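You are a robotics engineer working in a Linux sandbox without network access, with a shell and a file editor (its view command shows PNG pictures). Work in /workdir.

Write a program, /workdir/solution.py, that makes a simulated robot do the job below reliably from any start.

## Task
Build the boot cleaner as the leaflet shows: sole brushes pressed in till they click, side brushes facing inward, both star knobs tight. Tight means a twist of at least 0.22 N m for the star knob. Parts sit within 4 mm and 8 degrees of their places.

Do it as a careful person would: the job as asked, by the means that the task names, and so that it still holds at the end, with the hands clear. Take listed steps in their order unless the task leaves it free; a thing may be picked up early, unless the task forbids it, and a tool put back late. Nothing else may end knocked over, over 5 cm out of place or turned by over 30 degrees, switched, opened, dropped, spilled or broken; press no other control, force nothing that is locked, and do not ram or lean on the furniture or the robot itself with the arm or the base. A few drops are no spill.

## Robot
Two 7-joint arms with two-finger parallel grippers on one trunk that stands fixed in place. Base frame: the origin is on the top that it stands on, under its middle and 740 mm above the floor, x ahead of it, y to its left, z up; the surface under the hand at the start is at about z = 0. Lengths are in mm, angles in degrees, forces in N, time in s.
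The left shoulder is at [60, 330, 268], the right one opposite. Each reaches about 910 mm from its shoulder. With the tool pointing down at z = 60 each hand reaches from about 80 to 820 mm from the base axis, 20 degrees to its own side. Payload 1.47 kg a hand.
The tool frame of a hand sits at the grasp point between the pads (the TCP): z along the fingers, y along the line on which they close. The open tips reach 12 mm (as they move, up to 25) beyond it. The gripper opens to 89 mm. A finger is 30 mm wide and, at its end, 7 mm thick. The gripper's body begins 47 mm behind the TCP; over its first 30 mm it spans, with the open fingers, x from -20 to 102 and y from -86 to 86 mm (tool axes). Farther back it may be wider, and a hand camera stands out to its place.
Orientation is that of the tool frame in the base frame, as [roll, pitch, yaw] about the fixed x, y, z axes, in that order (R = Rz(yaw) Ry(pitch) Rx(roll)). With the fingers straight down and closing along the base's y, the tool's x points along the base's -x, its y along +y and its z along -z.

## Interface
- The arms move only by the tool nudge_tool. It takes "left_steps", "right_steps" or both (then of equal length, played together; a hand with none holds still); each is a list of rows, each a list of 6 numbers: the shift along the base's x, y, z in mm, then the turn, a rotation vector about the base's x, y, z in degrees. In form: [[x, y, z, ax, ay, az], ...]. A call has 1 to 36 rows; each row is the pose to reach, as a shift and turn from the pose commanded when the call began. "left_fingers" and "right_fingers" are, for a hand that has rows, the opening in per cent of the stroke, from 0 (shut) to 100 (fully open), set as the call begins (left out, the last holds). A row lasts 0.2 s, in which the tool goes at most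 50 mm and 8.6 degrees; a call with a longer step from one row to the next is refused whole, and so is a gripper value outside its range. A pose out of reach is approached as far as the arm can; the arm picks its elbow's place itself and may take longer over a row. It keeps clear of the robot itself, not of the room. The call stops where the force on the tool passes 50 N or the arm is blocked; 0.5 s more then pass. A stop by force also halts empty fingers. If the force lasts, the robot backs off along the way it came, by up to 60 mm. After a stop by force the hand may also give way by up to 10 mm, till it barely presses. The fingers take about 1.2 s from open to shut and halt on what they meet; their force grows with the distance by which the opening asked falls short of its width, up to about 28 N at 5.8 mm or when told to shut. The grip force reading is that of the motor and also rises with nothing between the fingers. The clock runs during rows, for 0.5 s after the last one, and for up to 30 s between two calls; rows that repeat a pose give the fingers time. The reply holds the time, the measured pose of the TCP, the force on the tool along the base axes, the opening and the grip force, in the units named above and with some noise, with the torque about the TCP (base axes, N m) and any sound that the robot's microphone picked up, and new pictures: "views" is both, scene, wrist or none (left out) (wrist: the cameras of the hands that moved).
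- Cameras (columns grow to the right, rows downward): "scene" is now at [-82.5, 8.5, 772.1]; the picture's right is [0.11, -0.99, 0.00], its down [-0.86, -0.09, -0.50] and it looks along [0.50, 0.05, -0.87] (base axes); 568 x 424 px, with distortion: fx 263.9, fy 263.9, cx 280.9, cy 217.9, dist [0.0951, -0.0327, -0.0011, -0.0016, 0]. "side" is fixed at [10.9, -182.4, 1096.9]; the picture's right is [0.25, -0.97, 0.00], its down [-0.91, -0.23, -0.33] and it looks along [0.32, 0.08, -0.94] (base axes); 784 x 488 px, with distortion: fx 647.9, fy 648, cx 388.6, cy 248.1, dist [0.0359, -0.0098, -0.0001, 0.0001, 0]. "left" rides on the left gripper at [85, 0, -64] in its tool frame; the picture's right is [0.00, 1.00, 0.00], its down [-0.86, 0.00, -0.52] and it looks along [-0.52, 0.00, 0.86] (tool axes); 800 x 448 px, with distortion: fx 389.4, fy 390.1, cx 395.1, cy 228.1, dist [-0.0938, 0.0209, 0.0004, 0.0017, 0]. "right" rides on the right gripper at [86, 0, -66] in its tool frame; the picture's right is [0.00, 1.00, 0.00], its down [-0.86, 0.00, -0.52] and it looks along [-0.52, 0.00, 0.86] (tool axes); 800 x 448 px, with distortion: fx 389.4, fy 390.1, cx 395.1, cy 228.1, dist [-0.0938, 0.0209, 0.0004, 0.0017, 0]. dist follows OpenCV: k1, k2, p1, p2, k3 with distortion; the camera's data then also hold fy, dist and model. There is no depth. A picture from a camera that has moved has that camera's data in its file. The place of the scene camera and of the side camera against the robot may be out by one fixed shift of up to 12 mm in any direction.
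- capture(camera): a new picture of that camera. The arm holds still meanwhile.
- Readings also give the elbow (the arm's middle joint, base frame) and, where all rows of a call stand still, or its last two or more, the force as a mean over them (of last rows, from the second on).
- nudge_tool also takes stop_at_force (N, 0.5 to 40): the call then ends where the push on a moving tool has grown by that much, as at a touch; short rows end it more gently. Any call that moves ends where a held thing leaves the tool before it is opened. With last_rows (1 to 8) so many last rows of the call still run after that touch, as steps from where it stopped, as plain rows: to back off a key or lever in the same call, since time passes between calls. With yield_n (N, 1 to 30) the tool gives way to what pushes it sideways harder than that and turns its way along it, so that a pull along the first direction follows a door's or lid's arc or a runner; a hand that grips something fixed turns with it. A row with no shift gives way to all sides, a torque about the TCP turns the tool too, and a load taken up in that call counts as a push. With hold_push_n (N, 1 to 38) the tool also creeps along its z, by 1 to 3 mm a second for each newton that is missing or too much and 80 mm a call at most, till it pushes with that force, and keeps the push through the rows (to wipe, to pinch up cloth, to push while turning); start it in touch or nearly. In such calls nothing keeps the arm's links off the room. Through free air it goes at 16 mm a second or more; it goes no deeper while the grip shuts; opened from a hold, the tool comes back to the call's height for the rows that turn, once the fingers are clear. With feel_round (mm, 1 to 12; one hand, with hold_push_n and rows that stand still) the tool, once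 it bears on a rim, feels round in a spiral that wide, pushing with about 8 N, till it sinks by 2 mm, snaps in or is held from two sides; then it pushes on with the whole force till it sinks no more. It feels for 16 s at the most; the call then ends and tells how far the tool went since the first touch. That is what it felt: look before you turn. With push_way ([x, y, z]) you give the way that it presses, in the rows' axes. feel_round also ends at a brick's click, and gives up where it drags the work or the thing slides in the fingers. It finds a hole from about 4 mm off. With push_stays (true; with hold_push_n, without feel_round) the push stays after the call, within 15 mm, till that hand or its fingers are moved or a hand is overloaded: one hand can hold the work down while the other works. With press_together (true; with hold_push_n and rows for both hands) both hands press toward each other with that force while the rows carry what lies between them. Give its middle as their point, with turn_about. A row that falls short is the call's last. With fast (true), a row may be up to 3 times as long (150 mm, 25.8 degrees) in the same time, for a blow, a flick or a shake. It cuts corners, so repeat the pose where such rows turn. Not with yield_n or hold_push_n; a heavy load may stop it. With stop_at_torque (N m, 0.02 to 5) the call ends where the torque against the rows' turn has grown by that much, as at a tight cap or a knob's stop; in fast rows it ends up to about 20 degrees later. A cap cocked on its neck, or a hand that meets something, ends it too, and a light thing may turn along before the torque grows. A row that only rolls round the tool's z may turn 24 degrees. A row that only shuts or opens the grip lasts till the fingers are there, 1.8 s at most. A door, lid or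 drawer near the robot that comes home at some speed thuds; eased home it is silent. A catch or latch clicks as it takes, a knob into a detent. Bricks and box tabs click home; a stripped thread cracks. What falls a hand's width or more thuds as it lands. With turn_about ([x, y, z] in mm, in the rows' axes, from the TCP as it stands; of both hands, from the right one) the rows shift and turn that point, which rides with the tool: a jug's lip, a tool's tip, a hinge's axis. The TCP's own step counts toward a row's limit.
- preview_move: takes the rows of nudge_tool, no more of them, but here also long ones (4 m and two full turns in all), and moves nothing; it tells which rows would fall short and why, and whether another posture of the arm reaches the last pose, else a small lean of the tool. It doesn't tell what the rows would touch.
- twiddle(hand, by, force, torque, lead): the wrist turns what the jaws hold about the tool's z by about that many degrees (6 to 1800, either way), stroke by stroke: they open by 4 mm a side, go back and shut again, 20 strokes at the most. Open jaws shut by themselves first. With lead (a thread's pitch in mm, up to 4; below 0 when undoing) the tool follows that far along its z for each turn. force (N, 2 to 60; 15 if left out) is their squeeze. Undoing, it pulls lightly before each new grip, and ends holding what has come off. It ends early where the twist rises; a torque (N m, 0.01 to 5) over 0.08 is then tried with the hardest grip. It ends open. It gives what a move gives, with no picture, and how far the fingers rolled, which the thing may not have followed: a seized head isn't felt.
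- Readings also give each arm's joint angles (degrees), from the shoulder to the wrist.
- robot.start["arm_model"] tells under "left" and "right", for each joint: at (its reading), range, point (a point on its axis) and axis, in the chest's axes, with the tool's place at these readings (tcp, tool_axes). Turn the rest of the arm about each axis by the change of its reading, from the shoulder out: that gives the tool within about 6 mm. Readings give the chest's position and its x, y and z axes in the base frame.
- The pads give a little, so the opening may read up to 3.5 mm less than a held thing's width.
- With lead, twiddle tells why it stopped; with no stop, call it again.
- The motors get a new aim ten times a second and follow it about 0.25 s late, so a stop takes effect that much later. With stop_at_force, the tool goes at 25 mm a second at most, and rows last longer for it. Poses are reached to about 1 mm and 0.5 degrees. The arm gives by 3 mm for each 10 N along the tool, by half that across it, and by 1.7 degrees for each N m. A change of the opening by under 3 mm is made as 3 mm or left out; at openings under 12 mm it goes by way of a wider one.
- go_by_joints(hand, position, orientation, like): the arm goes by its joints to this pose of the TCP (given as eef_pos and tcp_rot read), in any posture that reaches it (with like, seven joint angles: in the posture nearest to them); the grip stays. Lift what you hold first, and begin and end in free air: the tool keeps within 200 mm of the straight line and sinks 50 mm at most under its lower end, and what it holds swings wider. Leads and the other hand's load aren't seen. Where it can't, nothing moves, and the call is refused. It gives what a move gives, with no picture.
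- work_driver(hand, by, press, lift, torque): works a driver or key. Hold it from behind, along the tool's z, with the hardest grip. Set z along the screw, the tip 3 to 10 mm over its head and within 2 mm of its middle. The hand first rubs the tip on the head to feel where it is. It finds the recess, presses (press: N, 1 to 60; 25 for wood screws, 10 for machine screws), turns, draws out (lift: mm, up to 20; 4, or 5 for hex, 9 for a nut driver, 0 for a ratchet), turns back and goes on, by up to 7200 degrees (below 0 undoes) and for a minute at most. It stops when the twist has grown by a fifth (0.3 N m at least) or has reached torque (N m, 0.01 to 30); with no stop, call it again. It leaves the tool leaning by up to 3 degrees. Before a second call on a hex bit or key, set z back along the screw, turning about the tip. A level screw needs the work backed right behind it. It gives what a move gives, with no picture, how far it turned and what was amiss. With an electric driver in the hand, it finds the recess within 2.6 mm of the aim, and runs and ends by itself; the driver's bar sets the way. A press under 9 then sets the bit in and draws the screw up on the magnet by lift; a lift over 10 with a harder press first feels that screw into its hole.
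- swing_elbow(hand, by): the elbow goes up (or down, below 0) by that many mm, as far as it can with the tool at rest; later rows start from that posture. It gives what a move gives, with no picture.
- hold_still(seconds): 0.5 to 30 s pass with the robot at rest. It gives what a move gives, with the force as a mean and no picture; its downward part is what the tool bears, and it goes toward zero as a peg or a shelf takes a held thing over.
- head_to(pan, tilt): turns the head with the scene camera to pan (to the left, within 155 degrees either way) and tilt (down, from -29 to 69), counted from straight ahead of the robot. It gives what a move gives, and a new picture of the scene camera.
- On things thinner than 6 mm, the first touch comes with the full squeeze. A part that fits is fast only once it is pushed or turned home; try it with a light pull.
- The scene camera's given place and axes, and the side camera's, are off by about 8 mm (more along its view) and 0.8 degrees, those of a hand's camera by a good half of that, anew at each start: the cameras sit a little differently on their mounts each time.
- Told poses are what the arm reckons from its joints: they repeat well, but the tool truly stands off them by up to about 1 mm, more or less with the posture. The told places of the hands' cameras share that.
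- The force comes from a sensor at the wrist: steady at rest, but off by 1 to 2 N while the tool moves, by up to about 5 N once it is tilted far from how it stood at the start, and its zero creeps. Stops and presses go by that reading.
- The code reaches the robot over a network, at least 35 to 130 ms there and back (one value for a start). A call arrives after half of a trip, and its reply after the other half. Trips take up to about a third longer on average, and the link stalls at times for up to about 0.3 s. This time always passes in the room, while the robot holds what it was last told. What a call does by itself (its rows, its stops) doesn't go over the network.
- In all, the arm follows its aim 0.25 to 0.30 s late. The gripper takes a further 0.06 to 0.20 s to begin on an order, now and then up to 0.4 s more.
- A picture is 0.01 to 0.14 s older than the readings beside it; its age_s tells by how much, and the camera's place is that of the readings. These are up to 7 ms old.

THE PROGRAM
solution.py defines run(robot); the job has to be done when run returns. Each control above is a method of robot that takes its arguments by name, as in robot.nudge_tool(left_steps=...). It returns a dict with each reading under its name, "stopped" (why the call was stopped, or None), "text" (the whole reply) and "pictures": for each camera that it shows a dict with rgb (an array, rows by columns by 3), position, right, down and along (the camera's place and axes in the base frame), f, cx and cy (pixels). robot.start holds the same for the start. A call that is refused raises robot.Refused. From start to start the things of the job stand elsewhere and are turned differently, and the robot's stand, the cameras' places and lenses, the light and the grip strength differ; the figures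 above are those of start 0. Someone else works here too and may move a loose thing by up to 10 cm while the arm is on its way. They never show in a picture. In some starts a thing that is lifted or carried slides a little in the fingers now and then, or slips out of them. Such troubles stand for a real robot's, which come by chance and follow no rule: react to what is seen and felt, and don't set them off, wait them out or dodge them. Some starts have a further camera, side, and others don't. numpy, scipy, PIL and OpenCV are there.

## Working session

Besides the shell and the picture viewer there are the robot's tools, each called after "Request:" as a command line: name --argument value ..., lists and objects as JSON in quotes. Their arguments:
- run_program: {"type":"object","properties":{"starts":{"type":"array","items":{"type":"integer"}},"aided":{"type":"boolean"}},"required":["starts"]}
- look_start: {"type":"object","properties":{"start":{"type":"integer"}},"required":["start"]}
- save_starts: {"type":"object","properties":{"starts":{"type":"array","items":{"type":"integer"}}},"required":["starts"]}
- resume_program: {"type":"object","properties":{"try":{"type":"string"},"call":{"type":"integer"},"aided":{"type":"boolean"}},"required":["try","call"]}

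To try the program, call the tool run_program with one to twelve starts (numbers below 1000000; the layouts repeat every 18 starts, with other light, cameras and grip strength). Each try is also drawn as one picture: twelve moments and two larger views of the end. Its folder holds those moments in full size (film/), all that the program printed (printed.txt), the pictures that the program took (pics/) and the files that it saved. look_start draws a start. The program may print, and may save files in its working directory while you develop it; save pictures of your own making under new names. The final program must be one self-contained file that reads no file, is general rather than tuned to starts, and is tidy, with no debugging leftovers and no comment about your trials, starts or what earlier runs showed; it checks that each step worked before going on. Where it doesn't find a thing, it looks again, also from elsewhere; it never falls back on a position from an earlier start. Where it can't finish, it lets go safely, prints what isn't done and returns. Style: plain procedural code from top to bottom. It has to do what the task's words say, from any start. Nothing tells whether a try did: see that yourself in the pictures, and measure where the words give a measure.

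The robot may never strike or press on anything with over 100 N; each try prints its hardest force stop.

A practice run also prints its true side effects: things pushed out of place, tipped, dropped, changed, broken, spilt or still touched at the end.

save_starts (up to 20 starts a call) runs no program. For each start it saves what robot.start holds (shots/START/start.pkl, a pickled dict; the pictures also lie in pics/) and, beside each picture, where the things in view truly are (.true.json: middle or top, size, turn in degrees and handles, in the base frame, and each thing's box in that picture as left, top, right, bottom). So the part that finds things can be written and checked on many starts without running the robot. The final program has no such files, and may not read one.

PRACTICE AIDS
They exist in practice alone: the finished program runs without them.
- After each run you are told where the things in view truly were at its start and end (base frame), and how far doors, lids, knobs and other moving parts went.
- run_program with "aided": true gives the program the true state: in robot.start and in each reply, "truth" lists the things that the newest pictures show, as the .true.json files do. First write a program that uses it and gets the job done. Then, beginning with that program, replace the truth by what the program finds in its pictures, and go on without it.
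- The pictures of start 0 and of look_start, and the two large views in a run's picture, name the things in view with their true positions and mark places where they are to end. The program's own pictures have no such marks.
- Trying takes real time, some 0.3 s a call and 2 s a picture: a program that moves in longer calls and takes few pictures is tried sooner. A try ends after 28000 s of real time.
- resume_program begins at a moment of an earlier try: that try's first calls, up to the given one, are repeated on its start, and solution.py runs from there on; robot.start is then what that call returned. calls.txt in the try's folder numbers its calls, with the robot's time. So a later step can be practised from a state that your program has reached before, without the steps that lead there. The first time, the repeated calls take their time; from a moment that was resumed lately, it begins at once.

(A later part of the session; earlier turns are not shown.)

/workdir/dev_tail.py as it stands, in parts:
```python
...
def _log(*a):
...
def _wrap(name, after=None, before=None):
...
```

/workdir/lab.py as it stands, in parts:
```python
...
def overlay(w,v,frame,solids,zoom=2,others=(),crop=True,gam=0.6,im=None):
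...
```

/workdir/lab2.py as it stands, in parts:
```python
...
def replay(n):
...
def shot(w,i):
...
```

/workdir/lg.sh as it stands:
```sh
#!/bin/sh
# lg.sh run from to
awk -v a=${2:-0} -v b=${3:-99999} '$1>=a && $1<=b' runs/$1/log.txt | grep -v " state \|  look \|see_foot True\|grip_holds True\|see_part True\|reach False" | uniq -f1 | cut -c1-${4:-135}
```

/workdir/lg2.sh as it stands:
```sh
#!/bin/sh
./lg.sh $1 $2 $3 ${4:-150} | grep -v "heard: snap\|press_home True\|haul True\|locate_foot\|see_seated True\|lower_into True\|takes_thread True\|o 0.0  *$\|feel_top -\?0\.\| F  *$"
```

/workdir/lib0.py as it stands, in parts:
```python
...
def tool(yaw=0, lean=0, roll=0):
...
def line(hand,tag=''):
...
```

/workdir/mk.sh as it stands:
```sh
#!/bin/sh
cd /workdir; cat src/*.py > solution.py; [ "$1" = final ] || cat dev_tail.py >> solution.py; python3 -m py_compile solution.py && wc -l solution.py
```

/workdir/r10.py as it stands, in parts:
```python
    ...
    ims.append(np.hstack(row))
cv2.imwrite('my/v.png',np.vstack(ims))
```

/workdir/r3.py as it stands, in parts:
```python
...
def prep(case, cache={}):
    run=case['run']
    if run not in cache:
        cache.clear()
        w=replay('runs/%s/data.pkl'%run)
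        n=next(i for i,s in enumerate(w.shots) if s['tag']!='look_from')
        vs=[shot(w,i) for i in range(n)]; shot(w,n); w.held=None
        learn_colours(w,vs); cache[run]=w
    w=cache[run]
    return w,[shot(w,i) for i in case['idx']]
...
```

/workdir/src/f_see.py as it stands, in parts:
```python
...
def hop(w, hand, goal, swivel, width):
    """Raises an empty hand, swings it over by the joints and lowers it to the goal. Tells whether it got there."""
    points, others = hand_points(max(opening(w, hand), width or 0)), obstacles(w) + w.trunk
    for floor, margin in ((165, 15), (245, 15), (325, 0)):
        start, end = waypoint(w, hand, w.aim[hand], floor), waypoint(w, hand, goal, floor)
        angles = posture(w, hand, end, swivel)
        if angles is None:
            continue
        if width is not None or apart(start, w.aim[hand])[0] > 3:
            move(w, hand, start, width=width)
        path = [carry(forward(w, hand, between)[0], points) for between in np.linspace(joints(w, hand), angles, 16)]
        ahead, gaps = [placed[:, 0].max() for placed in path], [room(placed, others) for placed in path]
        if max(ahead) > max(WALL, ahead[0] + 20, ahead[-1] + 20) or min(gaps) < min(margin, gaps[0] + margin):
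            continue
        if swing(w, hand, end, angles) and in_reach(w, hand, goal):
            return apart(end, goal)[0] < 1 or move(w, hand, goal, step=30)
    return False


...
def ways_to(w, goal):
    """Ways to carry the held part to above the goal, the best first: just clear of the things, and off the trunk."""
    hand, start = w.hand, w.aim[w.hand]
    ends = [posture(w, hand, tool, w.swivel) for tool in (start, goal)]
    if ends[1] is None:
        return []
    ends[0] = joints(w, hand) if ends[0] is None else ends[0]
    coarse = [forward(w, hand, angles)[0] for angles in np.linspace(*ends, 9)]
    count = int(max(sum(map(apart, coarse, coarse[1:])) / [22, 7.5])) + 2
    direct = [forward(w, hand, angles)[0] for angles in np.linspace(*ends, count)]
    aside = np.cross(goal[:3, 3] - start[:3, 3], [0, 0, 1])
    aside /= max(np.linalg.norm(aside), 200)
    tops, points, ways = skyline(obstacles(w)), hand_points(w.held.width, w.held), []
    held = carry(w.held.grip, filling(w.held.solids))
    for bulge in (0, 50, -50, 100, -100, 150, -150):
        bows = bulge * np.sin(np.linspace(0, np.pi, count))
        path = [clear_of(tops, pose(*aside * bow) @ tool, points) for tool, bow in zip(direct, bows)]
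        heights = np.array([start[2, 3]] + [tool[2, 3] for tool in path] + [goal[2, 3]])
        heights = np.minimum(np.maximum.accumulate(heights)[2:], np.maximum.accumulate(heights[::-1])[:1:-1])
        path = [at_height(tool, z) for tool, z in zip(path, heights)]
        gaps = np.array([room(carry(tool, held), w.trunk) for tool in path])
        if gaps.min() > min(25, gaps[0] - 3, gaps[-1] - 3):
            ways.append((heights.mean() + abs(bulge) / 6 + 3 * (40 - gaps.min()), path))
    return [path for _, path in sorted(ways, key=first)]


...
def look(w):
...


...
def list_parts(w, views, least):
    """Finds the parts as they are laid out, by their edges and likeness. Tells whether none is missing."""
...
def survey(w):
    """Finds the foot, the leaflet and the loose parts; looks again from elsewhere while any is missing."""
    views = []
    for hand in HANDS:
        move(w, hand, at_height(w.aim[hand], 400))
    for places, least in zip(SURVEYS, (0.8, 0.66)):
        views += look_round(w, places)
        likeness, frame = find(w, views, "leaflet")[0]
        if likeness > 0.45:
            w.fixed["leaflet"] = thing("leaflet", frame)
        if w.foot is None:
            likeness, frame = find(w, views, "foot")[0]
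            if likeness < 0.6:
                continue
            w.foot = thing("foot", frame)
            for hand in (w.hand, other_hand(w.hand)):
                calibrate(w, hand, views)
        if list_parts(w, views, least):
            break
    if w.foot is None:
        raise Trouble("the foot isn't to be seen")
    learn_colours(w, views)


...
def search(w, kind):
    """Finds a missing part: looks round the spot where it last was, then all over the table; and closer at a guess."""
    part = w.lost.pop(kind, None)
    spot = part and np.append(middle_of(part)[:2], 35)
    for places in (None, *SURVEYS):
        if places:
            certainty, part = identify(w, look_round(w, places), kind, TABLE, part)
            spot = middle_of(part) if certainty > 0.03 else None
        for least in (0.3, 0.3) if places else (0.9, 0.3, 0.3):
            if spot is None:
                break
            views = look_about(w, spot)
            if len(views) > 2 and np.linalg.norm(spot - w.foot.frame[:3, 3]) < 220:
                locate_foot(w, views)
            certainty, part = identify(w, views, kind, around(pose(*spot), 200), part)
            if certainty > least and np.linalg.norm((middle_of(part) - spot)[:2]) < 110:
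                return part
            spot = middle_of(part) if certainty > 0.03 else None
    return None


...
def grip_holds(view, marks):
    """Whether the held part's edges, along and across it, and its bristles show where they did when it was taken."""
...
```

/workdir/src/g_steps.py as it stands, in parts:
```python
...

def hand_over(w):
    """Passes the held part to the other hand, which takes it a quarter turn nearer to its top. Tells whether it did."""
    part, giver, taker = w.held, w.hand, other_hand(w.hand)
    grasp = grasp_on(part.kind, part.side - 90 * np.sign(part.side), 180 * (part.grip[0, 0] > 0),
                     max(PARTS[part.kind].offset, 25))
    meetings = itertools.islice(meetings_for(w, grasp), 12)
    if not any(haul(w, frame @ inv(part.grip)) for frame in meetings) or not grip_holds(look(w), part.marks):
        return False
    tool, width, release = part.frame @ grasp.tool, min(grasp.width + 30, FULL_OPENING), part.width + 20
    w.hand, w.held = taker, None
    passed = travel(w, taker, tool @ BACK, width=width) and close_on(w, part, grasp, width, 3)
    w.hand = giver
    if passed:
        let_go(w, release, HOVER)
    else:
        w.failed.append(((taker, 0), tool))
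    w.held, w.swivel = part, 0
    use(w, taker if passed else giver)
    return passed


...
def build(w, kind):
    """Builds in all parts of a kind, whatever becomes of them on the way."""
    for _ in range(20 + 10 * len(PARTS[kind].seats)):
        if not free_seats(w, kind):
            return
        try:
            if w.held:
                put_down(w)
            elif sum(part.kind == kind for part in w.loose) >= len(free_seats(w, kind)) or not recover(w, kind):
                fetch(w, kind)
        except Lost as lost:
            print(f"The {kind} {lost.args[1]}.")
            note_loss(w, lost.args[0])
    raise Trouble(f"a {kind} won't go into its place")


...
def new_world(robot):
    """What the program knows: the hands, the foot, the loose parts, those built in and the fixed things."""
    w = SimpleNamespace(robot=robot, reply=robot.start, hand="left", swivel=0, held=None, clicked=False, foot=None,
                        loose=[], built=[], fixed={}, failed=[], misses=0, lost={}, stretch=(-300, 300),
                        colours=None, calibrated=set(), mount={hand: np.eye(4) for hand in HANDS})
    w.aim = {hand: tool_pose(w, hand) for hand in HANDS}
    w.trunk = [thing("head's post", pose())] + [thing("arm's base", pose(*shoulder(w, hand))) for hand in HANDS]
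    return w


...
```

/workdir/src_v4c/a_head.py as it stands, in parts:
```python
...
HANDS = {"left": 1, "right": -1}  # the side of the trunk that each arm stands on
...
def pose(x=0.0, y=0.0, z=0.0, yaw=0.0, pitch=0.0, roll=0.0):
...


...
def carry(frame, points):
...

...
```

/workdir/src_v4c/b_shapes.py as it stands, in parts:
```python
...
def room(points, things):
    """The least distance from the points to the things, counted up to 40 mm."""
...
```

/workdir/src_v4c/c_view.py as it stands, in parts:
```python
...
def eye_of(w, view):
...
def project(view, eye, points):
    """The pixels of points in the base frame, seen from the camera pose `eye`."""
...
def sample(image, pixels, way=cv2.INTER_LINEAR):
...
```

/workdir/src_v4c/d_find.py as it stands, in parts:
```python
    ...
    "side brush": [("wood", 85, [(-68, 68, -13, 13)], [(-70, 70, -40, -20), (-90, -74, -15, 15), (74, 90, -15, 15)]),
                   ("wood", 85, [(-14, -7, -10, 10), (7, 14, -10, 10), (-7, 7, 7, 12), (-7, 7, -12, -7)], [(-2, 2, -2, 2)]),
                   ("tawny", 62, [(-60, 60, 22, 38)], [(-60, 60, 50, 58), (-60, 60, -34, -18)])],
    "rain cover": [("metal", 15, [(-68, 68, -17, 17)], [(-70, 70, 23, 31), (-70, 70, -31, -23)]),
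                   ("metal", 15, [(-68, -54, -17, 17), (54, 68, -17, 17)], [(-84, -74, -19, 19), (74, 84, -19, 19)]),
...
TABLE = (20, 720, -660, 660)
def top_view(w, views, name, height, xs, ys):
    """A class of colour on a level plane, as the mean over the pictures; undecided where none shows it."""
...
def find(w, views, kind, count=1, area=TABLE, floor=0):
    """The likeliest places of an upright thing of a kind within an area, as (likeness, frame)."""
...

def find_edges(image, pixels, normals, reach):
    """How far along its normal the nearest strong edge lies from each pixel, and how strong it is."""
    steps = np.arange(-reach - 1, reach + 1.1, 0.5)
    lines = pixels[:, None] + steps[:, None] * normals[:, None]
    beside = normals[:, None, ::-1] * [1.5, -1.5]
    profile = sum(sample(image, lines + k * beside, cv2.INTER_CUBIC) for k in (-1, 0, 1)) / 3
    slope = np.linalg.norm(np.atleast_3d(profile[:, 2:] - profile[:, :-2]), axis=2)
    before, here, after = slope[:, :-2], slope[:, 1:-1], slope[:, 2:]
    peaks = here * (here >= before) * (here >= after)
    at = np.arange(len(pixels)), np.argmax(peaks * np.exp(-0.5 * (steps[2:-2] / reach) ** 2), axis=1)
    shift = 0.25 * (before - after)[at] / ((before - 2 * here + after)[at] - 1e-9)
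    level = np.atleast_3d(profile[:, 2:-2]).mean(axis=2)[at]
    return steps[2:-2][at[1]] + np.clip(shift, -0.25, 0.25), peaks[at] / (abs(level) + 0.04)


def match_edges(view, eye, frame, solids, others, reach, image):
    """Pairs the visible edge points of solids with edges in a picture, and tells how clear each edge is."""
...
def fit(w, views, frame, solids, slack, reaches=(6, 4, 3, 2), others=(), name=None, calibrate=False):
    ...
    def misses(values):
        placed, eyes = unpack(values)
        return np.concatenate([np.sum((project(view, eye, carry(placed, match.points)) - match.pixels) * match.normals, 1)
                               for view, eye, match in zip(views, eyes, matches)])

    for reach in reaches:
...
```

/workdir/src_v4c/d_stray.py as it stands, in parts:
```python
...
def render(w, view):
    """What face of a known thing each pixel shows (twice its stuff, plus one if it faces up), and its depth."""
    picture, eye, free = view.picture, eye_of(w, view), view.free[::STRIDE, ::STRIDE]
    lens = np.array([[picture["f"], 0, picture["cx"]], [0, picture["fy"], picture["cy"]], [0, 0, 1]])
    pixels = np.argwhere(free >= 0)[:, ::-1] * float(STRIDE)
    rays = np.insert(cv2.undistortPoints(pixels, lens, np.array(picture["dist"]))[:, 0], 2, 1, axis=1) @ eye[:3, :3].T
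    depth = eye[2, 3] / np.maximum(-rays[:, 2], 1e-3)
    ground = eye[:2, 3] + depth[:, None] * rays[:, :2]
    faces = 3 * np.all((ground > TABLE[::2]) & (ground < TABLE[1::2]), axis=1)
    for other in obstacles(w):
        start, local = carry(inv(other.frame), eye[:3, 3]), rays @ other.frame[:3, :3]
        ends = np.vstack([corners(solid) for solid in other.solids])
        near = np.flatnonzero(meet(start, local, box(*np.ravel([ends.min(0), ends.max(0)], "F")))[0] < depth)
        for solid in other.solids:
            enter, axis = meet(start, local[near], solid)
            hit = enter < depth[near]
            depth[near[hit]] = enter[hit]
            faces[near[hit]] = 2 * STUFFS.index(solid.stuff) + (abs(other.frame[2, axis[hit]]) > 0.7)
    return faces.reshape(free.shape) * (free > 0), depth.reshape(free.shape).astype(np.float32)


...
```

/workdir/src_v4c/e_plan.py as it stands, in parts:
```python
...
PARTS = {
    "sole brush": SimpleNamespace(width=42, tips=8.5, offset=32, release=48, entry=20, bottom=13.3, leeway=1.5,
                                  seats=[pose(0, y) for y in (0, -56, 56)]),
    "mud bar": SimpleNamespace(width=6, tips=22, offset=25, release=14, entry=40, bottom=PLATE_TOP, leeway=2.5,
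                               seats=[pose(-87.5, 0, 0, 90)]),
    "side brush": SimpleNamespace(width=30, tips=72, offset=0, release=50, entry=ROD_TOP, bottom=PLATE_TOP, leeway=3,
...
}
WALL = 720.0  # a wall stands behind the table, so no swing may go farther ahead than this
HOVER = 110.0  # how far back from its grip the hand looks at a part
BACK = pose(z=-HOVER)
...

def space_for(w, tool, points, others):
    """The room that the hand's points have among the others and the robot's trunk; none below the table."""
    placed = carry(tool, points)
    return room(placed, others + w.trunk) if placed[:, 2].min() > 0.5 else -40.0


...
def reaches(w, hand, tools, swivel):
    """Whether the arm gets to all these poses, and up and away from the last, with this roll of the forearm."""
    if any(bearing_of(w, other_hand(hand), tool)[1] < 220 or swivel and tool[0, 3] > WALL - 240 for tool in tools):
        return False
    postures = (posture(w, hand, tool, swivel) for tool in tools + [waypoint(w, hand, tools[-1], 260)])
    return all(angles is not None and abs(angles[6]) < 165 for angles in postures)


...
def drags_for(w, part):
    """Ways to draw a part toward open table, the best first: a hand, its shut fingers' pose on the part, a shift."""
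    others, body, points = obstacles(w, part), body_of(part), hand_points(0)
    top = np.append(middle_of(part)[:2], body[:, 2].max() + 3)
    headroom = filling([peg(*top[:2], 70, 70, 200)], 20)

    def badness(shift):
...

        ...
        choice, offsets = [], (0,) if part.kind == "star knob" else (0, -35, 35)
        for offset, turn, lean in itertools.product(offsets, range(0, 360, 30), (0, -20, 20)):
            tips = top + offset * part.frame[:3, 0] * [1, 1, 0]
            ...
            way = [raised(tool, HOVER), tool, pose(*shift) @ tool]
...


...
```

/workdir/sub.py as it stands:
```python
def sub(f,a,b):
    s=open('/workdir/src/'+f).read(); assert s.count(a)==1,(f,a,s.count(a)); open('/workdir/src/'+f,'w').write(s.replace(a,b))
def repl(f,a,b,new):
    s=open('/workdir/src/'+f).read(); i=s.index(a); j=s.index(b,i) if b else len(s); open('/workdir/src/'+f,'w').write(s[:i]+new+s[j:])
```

```bash
cd /workdir; ./lg2.sh 030_start38 330 1300 | grep -v "TRUTH\|travel False" | cut -c1-125 | head -120
```

```text
 335.3   identify sole brush 4 1.23 ('[389 -79 40 176 92]', False, False)
 335.3 PLAN sole brush [389 -79 40] tilt 92 right 0 w 60.500000000000014 side 90 via 
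 359.4  close_on True [-4.5 0.1 0.0 0.0 0.0 0.0] 0.46
 367.1   grip_holds False 9:2.9 43:0.2
 367.1 HANDED False
 367.1 PUT DOWN
 375.5     reply r [297.6 -372.9 51.9] err [0 -0 14] F [0 -0 -1] o 37.9 F  u 27.1
 380.9 put_down RAISED Lost has been set down for a new look
 395.1   identify sole brush 4 1.33 ('[332 -377 23 19 98]', False, False)
 395.1 PLAN sole brush [171 18 21] tilt 92 right 0 w 60.500000000000014 side 90 via 
 418.2  close_on True [-0.6 0.3 0.0 0.0 0.0 0.0] 0.59
 423.2   grip_holds False 22:1.4 42:3.7
 423.2 HANDED False
 423.2 PUT DOWN
 432.8     reply r [452.1 -438.0 55.4] err [0 0 17] F [0 0 -1] o 37.9 F  u 30.3
 437.9 put_down RAISED Lost has been set down for a new look
 451.1   identify sole brush 4 2.03 ('[431 -459 23 -171 100]', False, False)
 451.1 PLAN sole brush [431 -459 23] tilt 100 right 0 w 60.500000000000014 side -90 via 
 473.2  close_on True [0.4 0.1 0.0 -0.0 0.0 -0.0] 0.57
 480.1   grip_holds False 24:1.9 38:3.2
 480.1 HANDED False
 480.1 PUT DOWN
 486.0     reply r [185.1 41.3 47.0] err [0 0 7] F [0 0 -0] o 37.9 F  u 20.0
 492.0 put_down RAISED Lost has been set down for a new look
 505.9   identify sole brush 4 1.88 ('[171 22 24 12 99]', False, False)
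 505.9 PLAN sole brush [171 22 24] tilt 99 right 0 w 60.500000000000014 side 90 via 
 530.2  close_on True [1.5 0.0 0.0 0.0 0.0 0.0] 0.60
 546.8  close_on True [-0.8 0.0 0.2 0.0 0.0 0.0] 0.93
 553.9 HANDED True
 553.9 PUT DOWN
 566.5     reply l [300.2 249.3 31.2] err [0 -0 7] F [-0 0 0] o 42.0 F  u -0.7
 572.2 put_down RAISED Lost has been set down for a new look
 582.4   identify sole brush 4 2.12 ('[329 257 0 -165 0]', True, False)
 582.4 PLAN sole brush [329 257 0] tilt 0 left 0 w 66 side 0 direct 
 607.4  close_on True [-0.5 0.0 -0.1 0.0 0.0 0.0] 0.92
 616.3   grip_holds False 52:2.7 14:0.5
 616.3 PUT DOWN
 622.8     reply l [362.6 271.5 32.5] err [1 0 8] F [-1 0 2] o 42.0 F  u 0.4
 628.5  put down at [362 271 142]
 628.5 PLAN sole brush [330 278 0] tilt 0 right 0 w 66 side 0 direct 
 649.2  close_on True [0.2 -0.0 -0.3 0.0 0.0 0.0] 0.97
 649.2     reply r [296.3 225.4 70.2] err [-112 303 -66] F [0 0 0] o 6.0  the held thing left the tool; the commanded pose   
 650.9 take_reply RAISED Lost slipped in the fingers
 670.7   identify sole brush 4 0.96 ('[328 275 0 -9 0]', True, False)
 670.7 PLAN sole brush [328 275 0] tilt 0 right 0 w 66 side 0 direct 
 707.2  close_on True [0.5 -0.0 -0.2 0.0 0.0 0.0] 0.90
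 717.9     reply r [409.6 -77.7 49.8] err [-0 1 3] F [-0 -0 -1] o 42.0 F  u 17.4
 721.6     reply r [411.3 -78.7 50.9] err [1 -0 5] F [-0 -1 0] o 42.0 F  u 18.4
 727.0     reply r [409.2 -78.6 46.0] err [-0 0 4] F [0 1 1] o 42.0 F  u 13.9
 737.9 PLAN sole brush [332 -377 23] tilt 98 right 0 w 60.500000000000014 side 90 via 
 753.0  close_on False  0.60
 753.0 take RAISED Lost couldn't be gripped as it lies
 765.4   identify sole brush 4 1.83 ('[259 -355 23 16 98]', False, False)
 765.4 PLAN sole brush [259 -355 23] tilt 98 right 0 w 60.500000000000014 side 90 via 
 791.3  close_on True [-4.2 -1.3 0.0 0.0 -0.0 0.0] 0.46
 796.6   grip_holds False 7:0.0 60:2.5
 796.6 HANDED False
 796.6 PUT DOWN
 801.7     reply r [161.7 41.1 47.4] err [-0 0 9] F [0 -0 1] o 37.9 F  u 21.6
 807.8 put_down RAISED Lost has been set down for a new look
 819.5   identify sole brush 4 2.07 ('[176 19 23 -17 98]', False, False)
 819.5 PLAN sole brush [176 19 23] tilt 98 right 0 w 60.500000000000014 side 90 via 
 846.4  close_on True [-1.6 -0.1 0.0 0.0 0.0 0.0] 0.63
 852.6   grip_holds False 22:1.5 57:3.0
 852.6 HANDED False
 852.6 PUT DOWN
 860.5     reply r [359.7 -367.5 45.7] err [-0 1 8] F [1 0 0] o 37.9 F  u 21.0
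 866.8 put_down RAISED Lost has been set down for a new look
 879.0   identify sole brush 4 2.49 ('[331 -382 21 -11 92]', False, False)
 879.0 PLAN sole brush [331 -382 21] tilt 92 right 0 w 60.500000000000014 side 90 via 
 900.2  close_on True [-0.7 0.5 0.0 0.0 0.0 -0.0] 0.71
 906.4   grip_holds False 24:1.2 45:3.3
 906.4 HANDED False
 906.4 PUT DOWN
 913.9     reply r [342.8 -357.1 48.1] err [1 0 8] F [0 0 0] o 37.9 F  u 20.5
 919.5 put_down RAISED Lost has been set down for a new look
 932.4   identify sole brush 4 1.41 ('[329 -379 23 19 99]', False, False)
 932.4 PLAN sole brush [329 -379 23] tilt 99 right 0 w 60.500000000000014 side 90 via 
 952.9  close_on True [-0.4 -0.2 0.0 0.0 0.0 0.0] 0.70
 952.9     reply r [337.5 -302.6 81.5] err [-122 -299 -40] F [0 -0 0] o 0.0  the held thing left the tool; the commanded pose
 954.6 take_reply RAISED Lost slipped in the fingers
 967.8   identify sole brush 4 2.23 ('[330 -375 23 -161 101]', False, False)
 967.8 PLAN sole brush [330 -375 23] tilt 101 right 0 w 48.500000000000014 side -90 via 
 989.9  close_on True [0.6 0.3 0.0 0.0 0.0 0.0] 0.67
 995.9   grip_holds False 32:1.5 59:3.6
 995.9 HANDED False
 995.9 PUT DOWN
1003.6     reply r [334.5 -363.3 49.7] err [0 -0 12] F [-0 0 1] o 37.9 F  u 25.2
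1008.9 put_down RAISED Lost has been set down for a new look
1021.2   identify sole brush 4 2.20 ('[331 -383 21 169 92]', False, False)
1021.2 PLAN sole brush [331 -383 21] tilt 92 right 0 w 60.500000000000014 side -90 via 
1042.5  close_on True [1.1 -0.3 0.0 -0.0 0.0 -0.0] 0.70
1048.7   grip_holds False 24:2.3 47:3.1
1048.7 HANDED False
1048.7 PUT DOWN
1056.2     reply r [342.7 -356.9 47.6] err [0 0 8] F [0 -0 1] o 37.9 F  u 20.2
1061.8 put_down RAISED Lost has been set down for a new look
1074.8   identify sole brush 4 1.56 ('[331 -382 22 -161 94]', False, False)
1074.8 PLAN sole brush [331 -382 22] tilt 94 right 0 w 60.500000000000014 side -90 via 
1098.5  close_on True [-0.6 0.6 0.0 0.0 0.0 0.0] 0.66
1116.1  close_on True [1.0 -0.0 0.1 0.0 0.0 0.0] 0.69
1123.8 HANDED True
1123.8 PUT DOWN
1123.8     reply l [280.3 140.3 83.5] err [-60 -106 26] F [-0 1 1] o 14.0  the held thing left the tool; the commanded pose  
1127.7 take_reply RAISED Lost slipped in the fingers
1140.8   identify sole brush 4 3.79 ('[208 66 38 -76 180]', False, False)
1140.8 PLAN sole brush [208 66 38] tilt 180 left 0 w 65.4 side 180 via 
1162.2  close_on True [-0.5 -0.0 -0.2 0.0 0.0 0.0] 0.82
1183.8  close_on True [0.3 -0.3 0.0 0.0 0.0 0.0] 0.55
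1190.9 HANDED True
1210.0  close_on True [-0.5 0.0 -0.5 0.0 0.0 0.0] 0.78
1217.8 HANDED True
1217.8 PUT DOWN
1223.7     reply l [340.8 246.4 32.7] err [0 -0 8] F [-1 0 1] o 42.0 F  u -0.0
1229.3 put_down RAISED Lost has been set down for a new look
```

```bash
cd /workdir; sed -n 574,592p runs/030_start36/log.txt | cut -c1-260; echo; sed -n 66,82p runs/030_start42/log.txt | cut -c1-200; echo; ./lg2.sh 030_start47 1150 1400 | tail -22 | cut -c1-140; ls shots | tr '\n' ' '
```

```text
1233.7     reply l [480.2 171.8 166.5] err [-0 0 -0] F [1 -0 -1] o 60.8  heard: thud 
1235.7 fetch RAISED Lost was dropped on purpose
1237.2 state 38
1240.8   look 152 look_from 
1243.7   look 153 look_from 
1246.0   look 154 look_from 
1248.5   look 155 look_from 
1248.5   locate_foot [-1.4 1.1 0.0 0.0 0.0 0.0] 0.36
1248.5   identify star knob 4 0.59 ('[646 287 28 126 156]', False, False)
1248.5     TRUTH mine [650 290 17] true ([654.0, 289.0, 14.0], -87.0, 56)
1264.8   look 156 look_from 
1267.5   look 157 look_from 
1267.5     reply l [677.3 248.2 206.7] err [-19 -64 -7] F [-0 1 -2] o 0.0  the force on the tool passed its limit at 84 N (t  
1269.4   swing refused
1269.4     reply l [677.2 247.2 248.3] err [-0 -1 3] F [0 -0 -1] o 0.0   
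1270.3     reply l [676.8 239.7 245.7] err [-19 -73 1] F [-0 -0 -2] o 0.0  the force on the tool passed its limit at 66 N (t  
1271.5   swing refused
1271.5   travel False left [696 313 214]
1272.9   look 158 look_from 

 335.1     reply l [398.2 156.9 46.8] err [0 -0 5] F [1 0 -1] o 41.9 F  u 14.7
 336.5  lower_into True 14.7 [0 56]
 340.3     reply l [371.3 157.4 77.6] err [-0 0 10] F [1 -0 0] o 0.0 F  
 342.2   feel_top 2.0
 342.2     reply l [374.3 156.2 77.2] err [0 0 0] F [-5 4 26] o 0.0   
 344.4     reply l [370.8 157.7 95.2] err [-4 2 -12] F [0 0 -0] o 0.0   
 346.8     reply l [372.3 156.5 77.5] err [1 -1 10] F [0 -0 0] o 0.0 F  
 348.7   feel_top 1.9
 348.7     reply l [374.2 155.2 77.2] err [0 0 0] F [1 0 -1] o 0.0  the force on the tool passed its limit at 50 N (t  
 353.0     reply l [407.5 157.0 75.6] err [1 -0 8] F [1 -0 -0] o 0.0 F  
 355.2   feel_top 0.0
 355.2     reply l [409.1 156.6 75.2] err [0 0 0] F [-10 8 37] o 0.0   
 357.5     reply l [406.3 157.2 87.8] err [-3 1 -17] F [1 -0 -1] o 0.0   
 361.2     reply l [337.5 157.2 79.3] err [1 0 12] F [-0 -1 -0] o 0.0 F  
 363.0   feel_top 3.7
 363.0     reply l [338.2 156.8 78.9] err [0 0 0] F [-10 10 38] o 0.0   
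 365.3     reply l [336.9 157.0 93.4] err [-1 0 -16] F [1 0 -1] o 0.0   

1171.1  close_on True [-0.6 0.7 0.8 0.0 0.0 -0.0] 0.80
1171.1 PUT DOWN
1179.0     reply l [390.2 363.8 29.2] err [1 -0 8] F [0 0 1] o 35.6 F  u 0.2
1184.6 put_down RAISED Lost has been set down for a new look
1198.1   identify star knob 4 5.32 ('[390 355 0 -157 0]', True, False)
1198.1     TRUTH mine [390 355 12] true ([389.0, 355.0, 12.0], -96.0, 0)
1198.1 PLAN star knob [390 355 0] tilt 0 left 0 w 59.5 side 0 direct 
1220.0  close_on True [0.0 -0.0 -0.3 0.0 0.0 0.0] 0.65
1225.6 INJECTED DROP star knob [534 89 106]
1227.9 fetch RAISED Lost was dropped on purpose
1244.8   identify star knob 4 0.00 ('[663 -59 0 91 0]', True, False)
1244.8     TRUTH mine [663 -59 12] true ([766.0, 124.0, 14.0], -108.0, 53)
1291.8   identify star knob 10 0.00 ('[663 -59 0 51 0]', True, False)
1291.8     TRUTH mine [663 -59 12] true ([766.0, 124.0, 14.0], -108.0, 53)
1345.0   identify star knob 10 0.00 ('[663 -59 0 11 0]', True, False)
1345.0     TRUTH mine [663 -59 12] true ([766.0, 124.0, 14.0], -108.0, 53)
1345.0 fetch RAISED Trouble a star knob isn't to be found
0 1 10 11 12 13 14 15 16 17 2 3 4 5 6 7 8 9 
```

View /workdir/runs/030_start47/film.png

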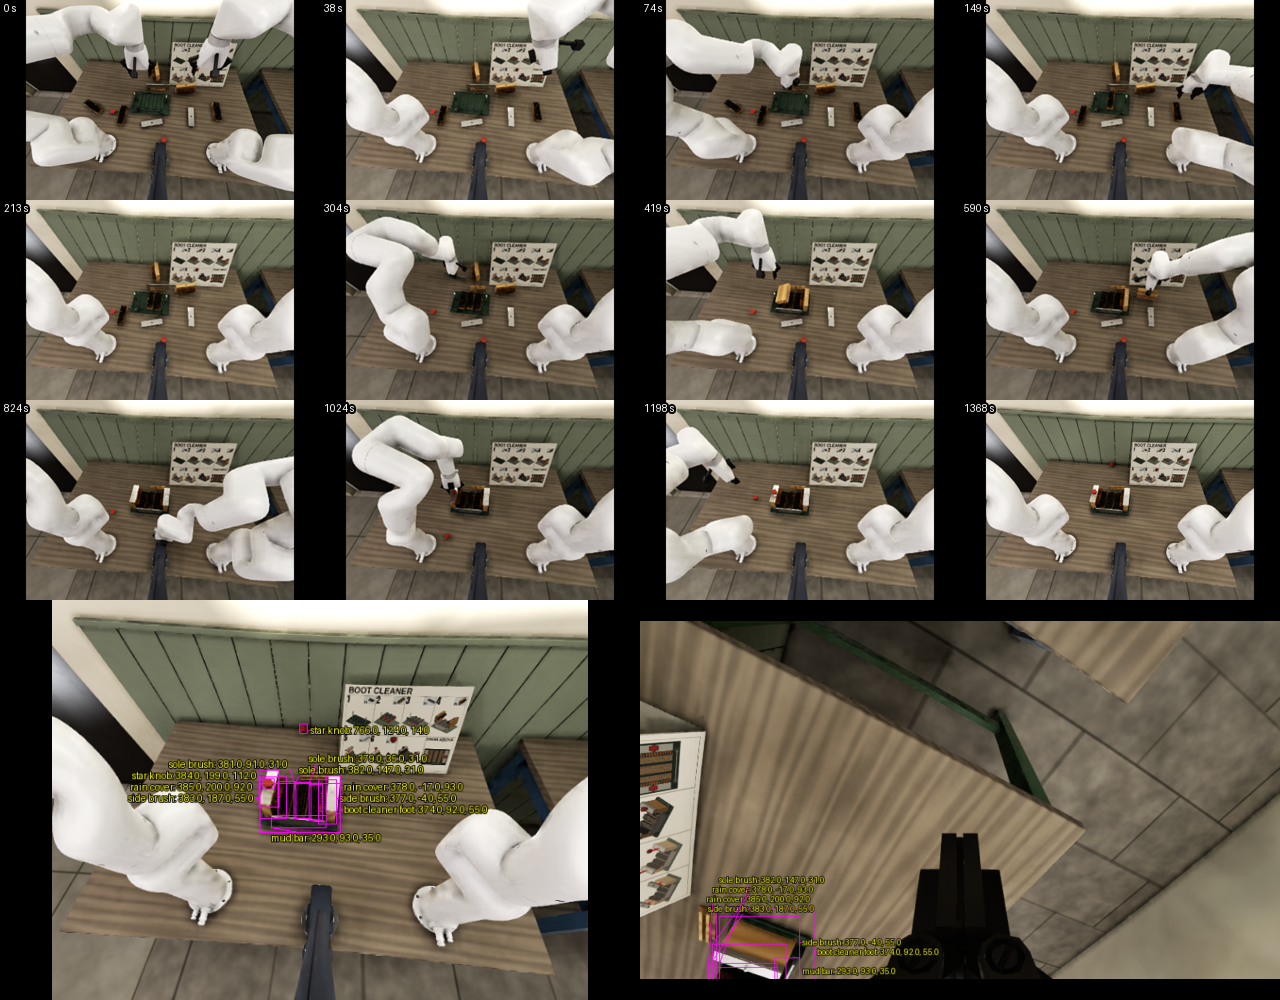

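```bash
cd /workdir; cat > w1.py <<'E'
from lab2 import *
import sys,glob
out=[]
for run in sorted(glob.glob('runs/027_*'))+sorted(glob.glob('runs/030_*'))+['runs/028_start33','runs/028_start43']:
    w=replay(run+'/data.pkl'); vs=[shot(w,i) for i in range(20)]
    xs,ys=np.arange(640,900,2.),np.arange(-700,700,4.)
    grid=np.stack(np.meshgrid(xs,ys,[0],indexing='ij'),-1)[:,:,0]
    tot=0;ws=0
    for v in vs:
        eye=eye_of(w,v); px=project(v,eye,grid); wt=sample(v.free,px)*(eye[2,3]/np.linalg.norm(grid-eye[:3,3],axis=2))**4
        tot=tot+wt[...,None]*sample(v.colour,px); ws=ws+wt
    im=tot/(ws[...,None]+1e-6); L=np.log(im+0.04); tint=L@[-0.5,1,-0.5]
    prof=np.median(tint[:,200:290],axis=1); d=prof[2:]-prof[:-2]
    print(run[-11:],xs[1+d.argmax()],end='; ',flush=True)
    im=(np.clip(im,0,1)**0.7*255).astype(np.uint8)[::-1,::-1,::-1].copy()
    for x in (720,780,800): cv2.line(im,(0,int(129-(x-640)/2)),(20,int(129-(x-640)/2)),(255,0,255),1)
    out.append(im)
cv2.imwrite('my/v.png',np.vstack([np.hstack(out[i:i+4]) for i in range(0,16,4)]))
E
python3 w1.py
```

```text
027_start58 782.0; 027_start59 732.0; 027_start60 780.0; 027_start61 782.0; 027_start62 782.0; 027_start63 782.0; 027_start64 782.0; 030_start36 782.0; 030_start38 782.0; 030_start40 782.0; 030_start41 734.0; 030_start42 782.0; 030_start44 784.0; 030_start47 784.0; 028_start33 780.0; 028_start43 784.0; 
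```

View /workdir/my/v.png

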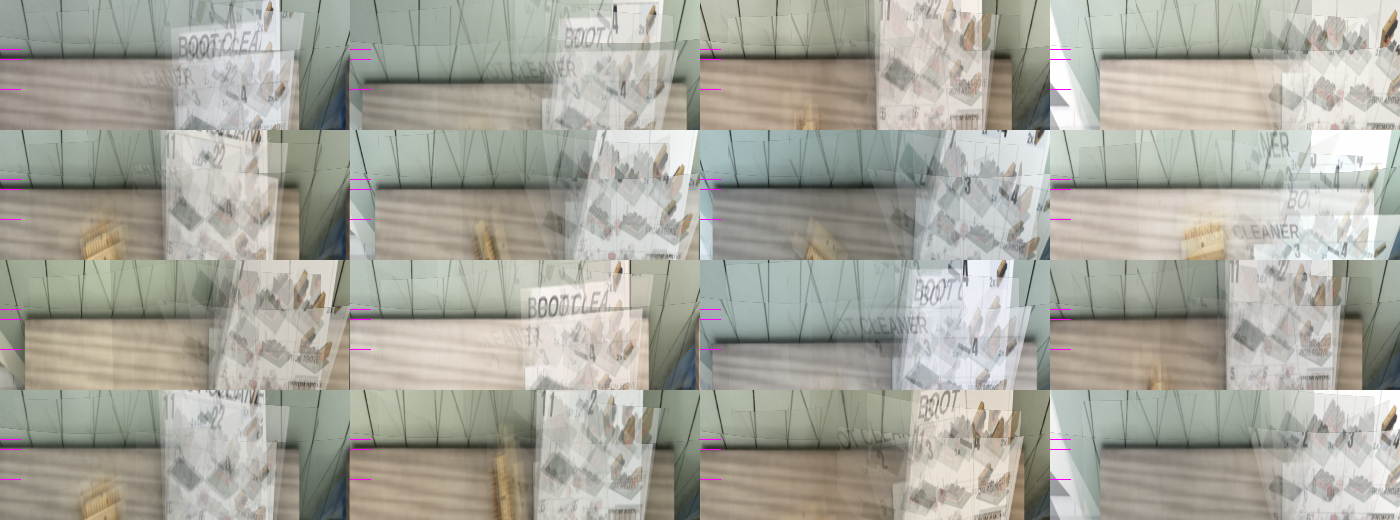

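```bash
cd /workdir; cat > h1.py <<'E'
from lab2 import *
w=replay('runs/030_start38/data.pkl'); ims=[]
for i,s in enumerate(w.shots):
    if s['tag']=='hand_over' and len(ims)<9:
        v=shot(w,i); g=w.held.grip; F=v.tool@g
        res=[]
        for a in range(-40,41,2):
            f=v.tool@pose(pitch=a)@g; m=match_edges(v,eye_of(w,v),f,w.held.solids,(),2,v.colour)
            res.append((np.sum(m.clarity[abs(m.offsets)<1.5])/max(len(m.offsets),30),a))
        print(i,'%.2f %d'%max(res),end='; ')
        ims.append(cv2.resize(overlay(w,v,F,w.held.solids,zoom=1,crop=False),None,fx=0.6,fy=0.6,interpolation=cv2.INTER_AREA))
cv2.imwrite('my/v.png',np.vstack([np.hstack(ims[i:i+3]) for i in (0,3,6)]))
E
python3 h1.py
```

```text
36 0.48 2; 38 0.37 0; 50 0.32 -8; 56 0.35 0; 62 0.52 -14; 68 0.42 -4; 92 0.28 22; 98 0.41 2; 104 0.41 0; 
```

View /workdir/my/v.png

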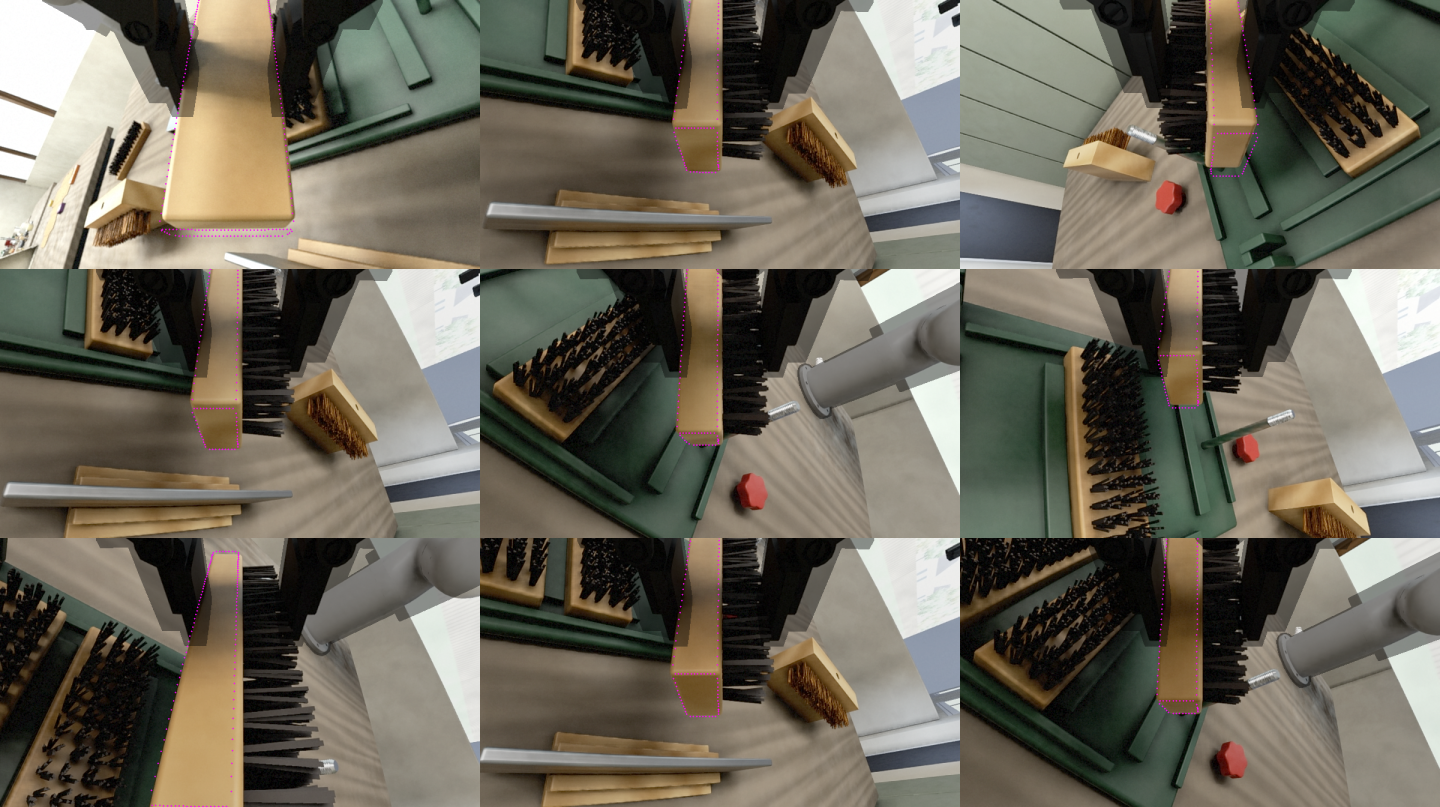

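```bash
cd /workdir; python3 - <<'E'
from sub import *
sub('g_steps.py',' for frame in meetings) or not grip_holds(look(w), part.marks):',' for frame in meetings):')
sub('g_steps.py','range(20 + 10 * len(PARTS[kind].seats))','range(30 + 20 * len(PARTS[kind].seats))')
sub('e_plan.py','WALL = 720.0  # a wall stands behind the table, so no swing may go farther ahead than this\n','')
sub('e_plan.py','''    """The room that the hand's points have among the others and the robot's trunk; none below the table."""
    placed = carry(tool, points)
    return room(placed, others + w.trunk) if placed[:, 2].min() > 0.5 else -40.0
''','''    """The room that the hand's points have among the others, the robot's trunk and the wall; none below the table."""
    placed = carry(tool, points)
    return min(room(placed, others + w.trunk), off_wall(w, placed)) if placed[:, 2].min() > 0.5 else -40.0
''')
sub('e_plan.py','''def space_for(''','''def off_wall(w, points):
    """How far the points stay from the wall behind the table."""
    return w.wall - 5 - points[:, 0].max()


def space_for(''')
sub('e_plan.py','tool[0, 3] > WALL - 240 for','tool[0, 3] > w.wall - 300 for')
sub('e_plan.py','(0, -20, 20)):','(0, -20, 20, -35, 35)):')
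sub('f_see.py','''        ahead, gaps = [placed[:, 0].max() for placed in path], [room(placed, others) for placed in path]
        if max(ahead) > max(WALL, ahead[0] + 20, ahead[-1] + 20) or min(gaps) < min(margin, gaps[0] + margin):
''','''        ahead, gaps = [off_wall(w, placed) for placed in path], [room(placed, others) for placed in path]
        if min(ahead) < np.clip(min(ahead[0], ahead[-1]) - 20, 0, 55) or min(gaps) < min(margin, gaps[0] + margin):
''')
sub('f_see.py','gaps = np.array([room(carry(tool, held), w.trunk) for tool in path])','gaps = np.array([min(room(carry(tool, held), w.trunk), off_wall(w, carry(tool, points))) for tool in path])')
sub('f_see.py','''        likeness, frame = find(w, views, "leaflet")[0]
''','''        w.wall = find_wall(w, views)
        likeness, frame = find(w, views, "leaflet")[0]
''')
sub('f_see.py','kind, TABLE, part)','kind, (TABLE[0], w.wall, *TABLE[2:]), part)')
sub('d_stray.py','(ground < TABLE[1::2])','(ground < (w.wall, TABLE[3]))')
sub('d_find.py','''def find_edges(''','''def find_wall(w, views):
    """How far ahead the green wall stands at which the table ends."""
    xs, ys = np.arange(680, 1000, 3.0), np.arange(-450, 550, 10.0)
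    green = np.percentile(top_view(w, views, "green", 0, xs, ys), 65, axis=1)
    return xs[np.argmax(green[4:] - green[:-4]) + 2]


def find_edges(''')
sub('g_steps.py','colours=None, calibrated','wall=TABLE[1], colours=None, calibrated')
E
sed -i 's/w=SimpleNamespace(robot=SimpleNamespace(start=d\[.start.\]),reply=None,aim={},mount=d/w=SimpleNamespace(wall=782,robot=SimpleNamespace(start=d["start"]),reply=None,aim={},mount=d/' lab2.py
cat >> dev_tail.py <<'E'
_wrap('find_wall', lambda r, b, *a: _log('wall', r))
E
cat > w2.py <<'E'
from lab2 import *
import sys,glob
for run in sorted(glob.glob('runs/02[2-8]_*'))+sorted(glob.glob('runs/030_*')):
    try: w=replay(run+'/data.pkl')
    except Exception: continue
    if len(w.shots)<20 or 'fixed' not in w.shots[0]: continue
    w.mount={h:np.eye(4) for h in HANDS}; w.calibrated=set()
    vs=[shot(w,i) for i in range(10)]
    xs, ys = np.arange(680, 1000, 3.0), np.arange(-450, 550, 10.0)
    g = np.percentile(top_view(w, vs, "green", 0, xs, ys), 65, axis=1)
    print('%s L%d %d %.2f'%(run[-2:],int(run[-2:])%18,find_wall(w,vs),(g[4:]-g[:-4]).max()),end='; ',flush=True)
E
python3 w2.py
```

```text
30 L12 776 0.76; 31 L13 782 0.90; 32 L14 785 0.82; 33 L15 785 0.65; 35 L17 776 0.75; 36 L0 785 0.64; 37 L1 737 0.73; 38 L2 788 0.68; 33 L15 785 0.64; 36 L0 785 0.65; 38 L2 788 0.68; 39 L3 779 0.99; 40 L4 788 0.83; 41 L5 731 0.76; 42 L6 785 0.82; 43 L7 782 0.55; 44 L8 782 0.94; 45 L9 785 0.99; 50 L14 779 0.87; 55 L1 737 0.76; 58 L4 779 0.63; 59 L5 731 0.96; 60 L6 785 0.46; 61 L7 785 0.78; 62 L8 782 0.93; 63 L9 785 0.86; 64 L10 788 0.87; 33 L15 785 0.65; 36 L0 785 0.64; 38 L2 788 0.68; 40 L4 788 0.82; 41 L5 731 0.77; 42 L6 782 0.83; 43 L7 782 0.55; 36 L0 785 0.64; 38 L2 788 0.68; 40 L4 788 0.84; 41 L5 731 0.76; 42 L6 782 0.82; 44 L8 782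 0.94; 47 L11 788 0.86; 
```

```bash
cd /workdir; python3 - <<'E'
from sub import *
import glob
sub('f_see.py','''        w.wall = find_wall(w, views)
''','')
sub('f_see.py','''        if list_parts(w, views, least):
''','''        w.wall = find_wall(w, views)
        if list_parts(w, views, least):
''')
sub('d_find.py','''        ("wood", 85, [(-14, -7, -10, 10), (7, 14, -10, 10), (-7, 7, 7, 12), (-7, 7, -12, -7)], [(-2, 2, -2, 2)]),
''','''        ("wood", 85, [(-14, -7, -10, 10), (7, 14, -10, 10), (-7, 7, 7, 12), (-7, 7, -12, -7)],
                    [(-2, 2, -2, 2)]),
''')
sub('d_find.py','''        return np.concatenate([np.sum((project(view, eye, carry(placed, match.points)) - match.pixels) * match.normals, 1)
                               for view, eye, match in zip(views, eyes, matches)])
''','''        return np.vstack([(project(view, eye, carry(placed, match.points)) - match.pixels) * match.normals
                          for view, eye, match in zip(views, eyes, matches)]).sum(axis=1)
''')
for f in sorted(glob.glob('src/*.py')):
    s=open(f).read().strip('\n')+'\n'
    if f!='src/g_steps.py': s+='\n\n'
    open(f,'w').write(s)
E
./mk.sh final; awk 'length>120{print FILENAME": "FNR": "length}' src/*.py; python3 -m pyflakes solution.py 2>&1 | head; python3 - <<'E'
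import ast,re
s=open('/workdir/solution.py').read(); t=ast.parse(s)
names=[n.name for n in t.body if isinstance(n,(ast.FunctionDef,ast.ClassDef))]+[x.id for n in t.body if isinstance(n,ast.Assign) for tg in n.targets for x in ast.walk(tg) if isinstance(x,ast.Name)]
print([n for n in names if len(re.findall(r'\b%s\b'%n,s))<2])
print(re.findall(r'\n\n\n\n',s).__len__())
E
./mk.sh
```

```text
1748 solution.py
python3.13: No module named pyflakes
['run']
0
1841 solution.py
```

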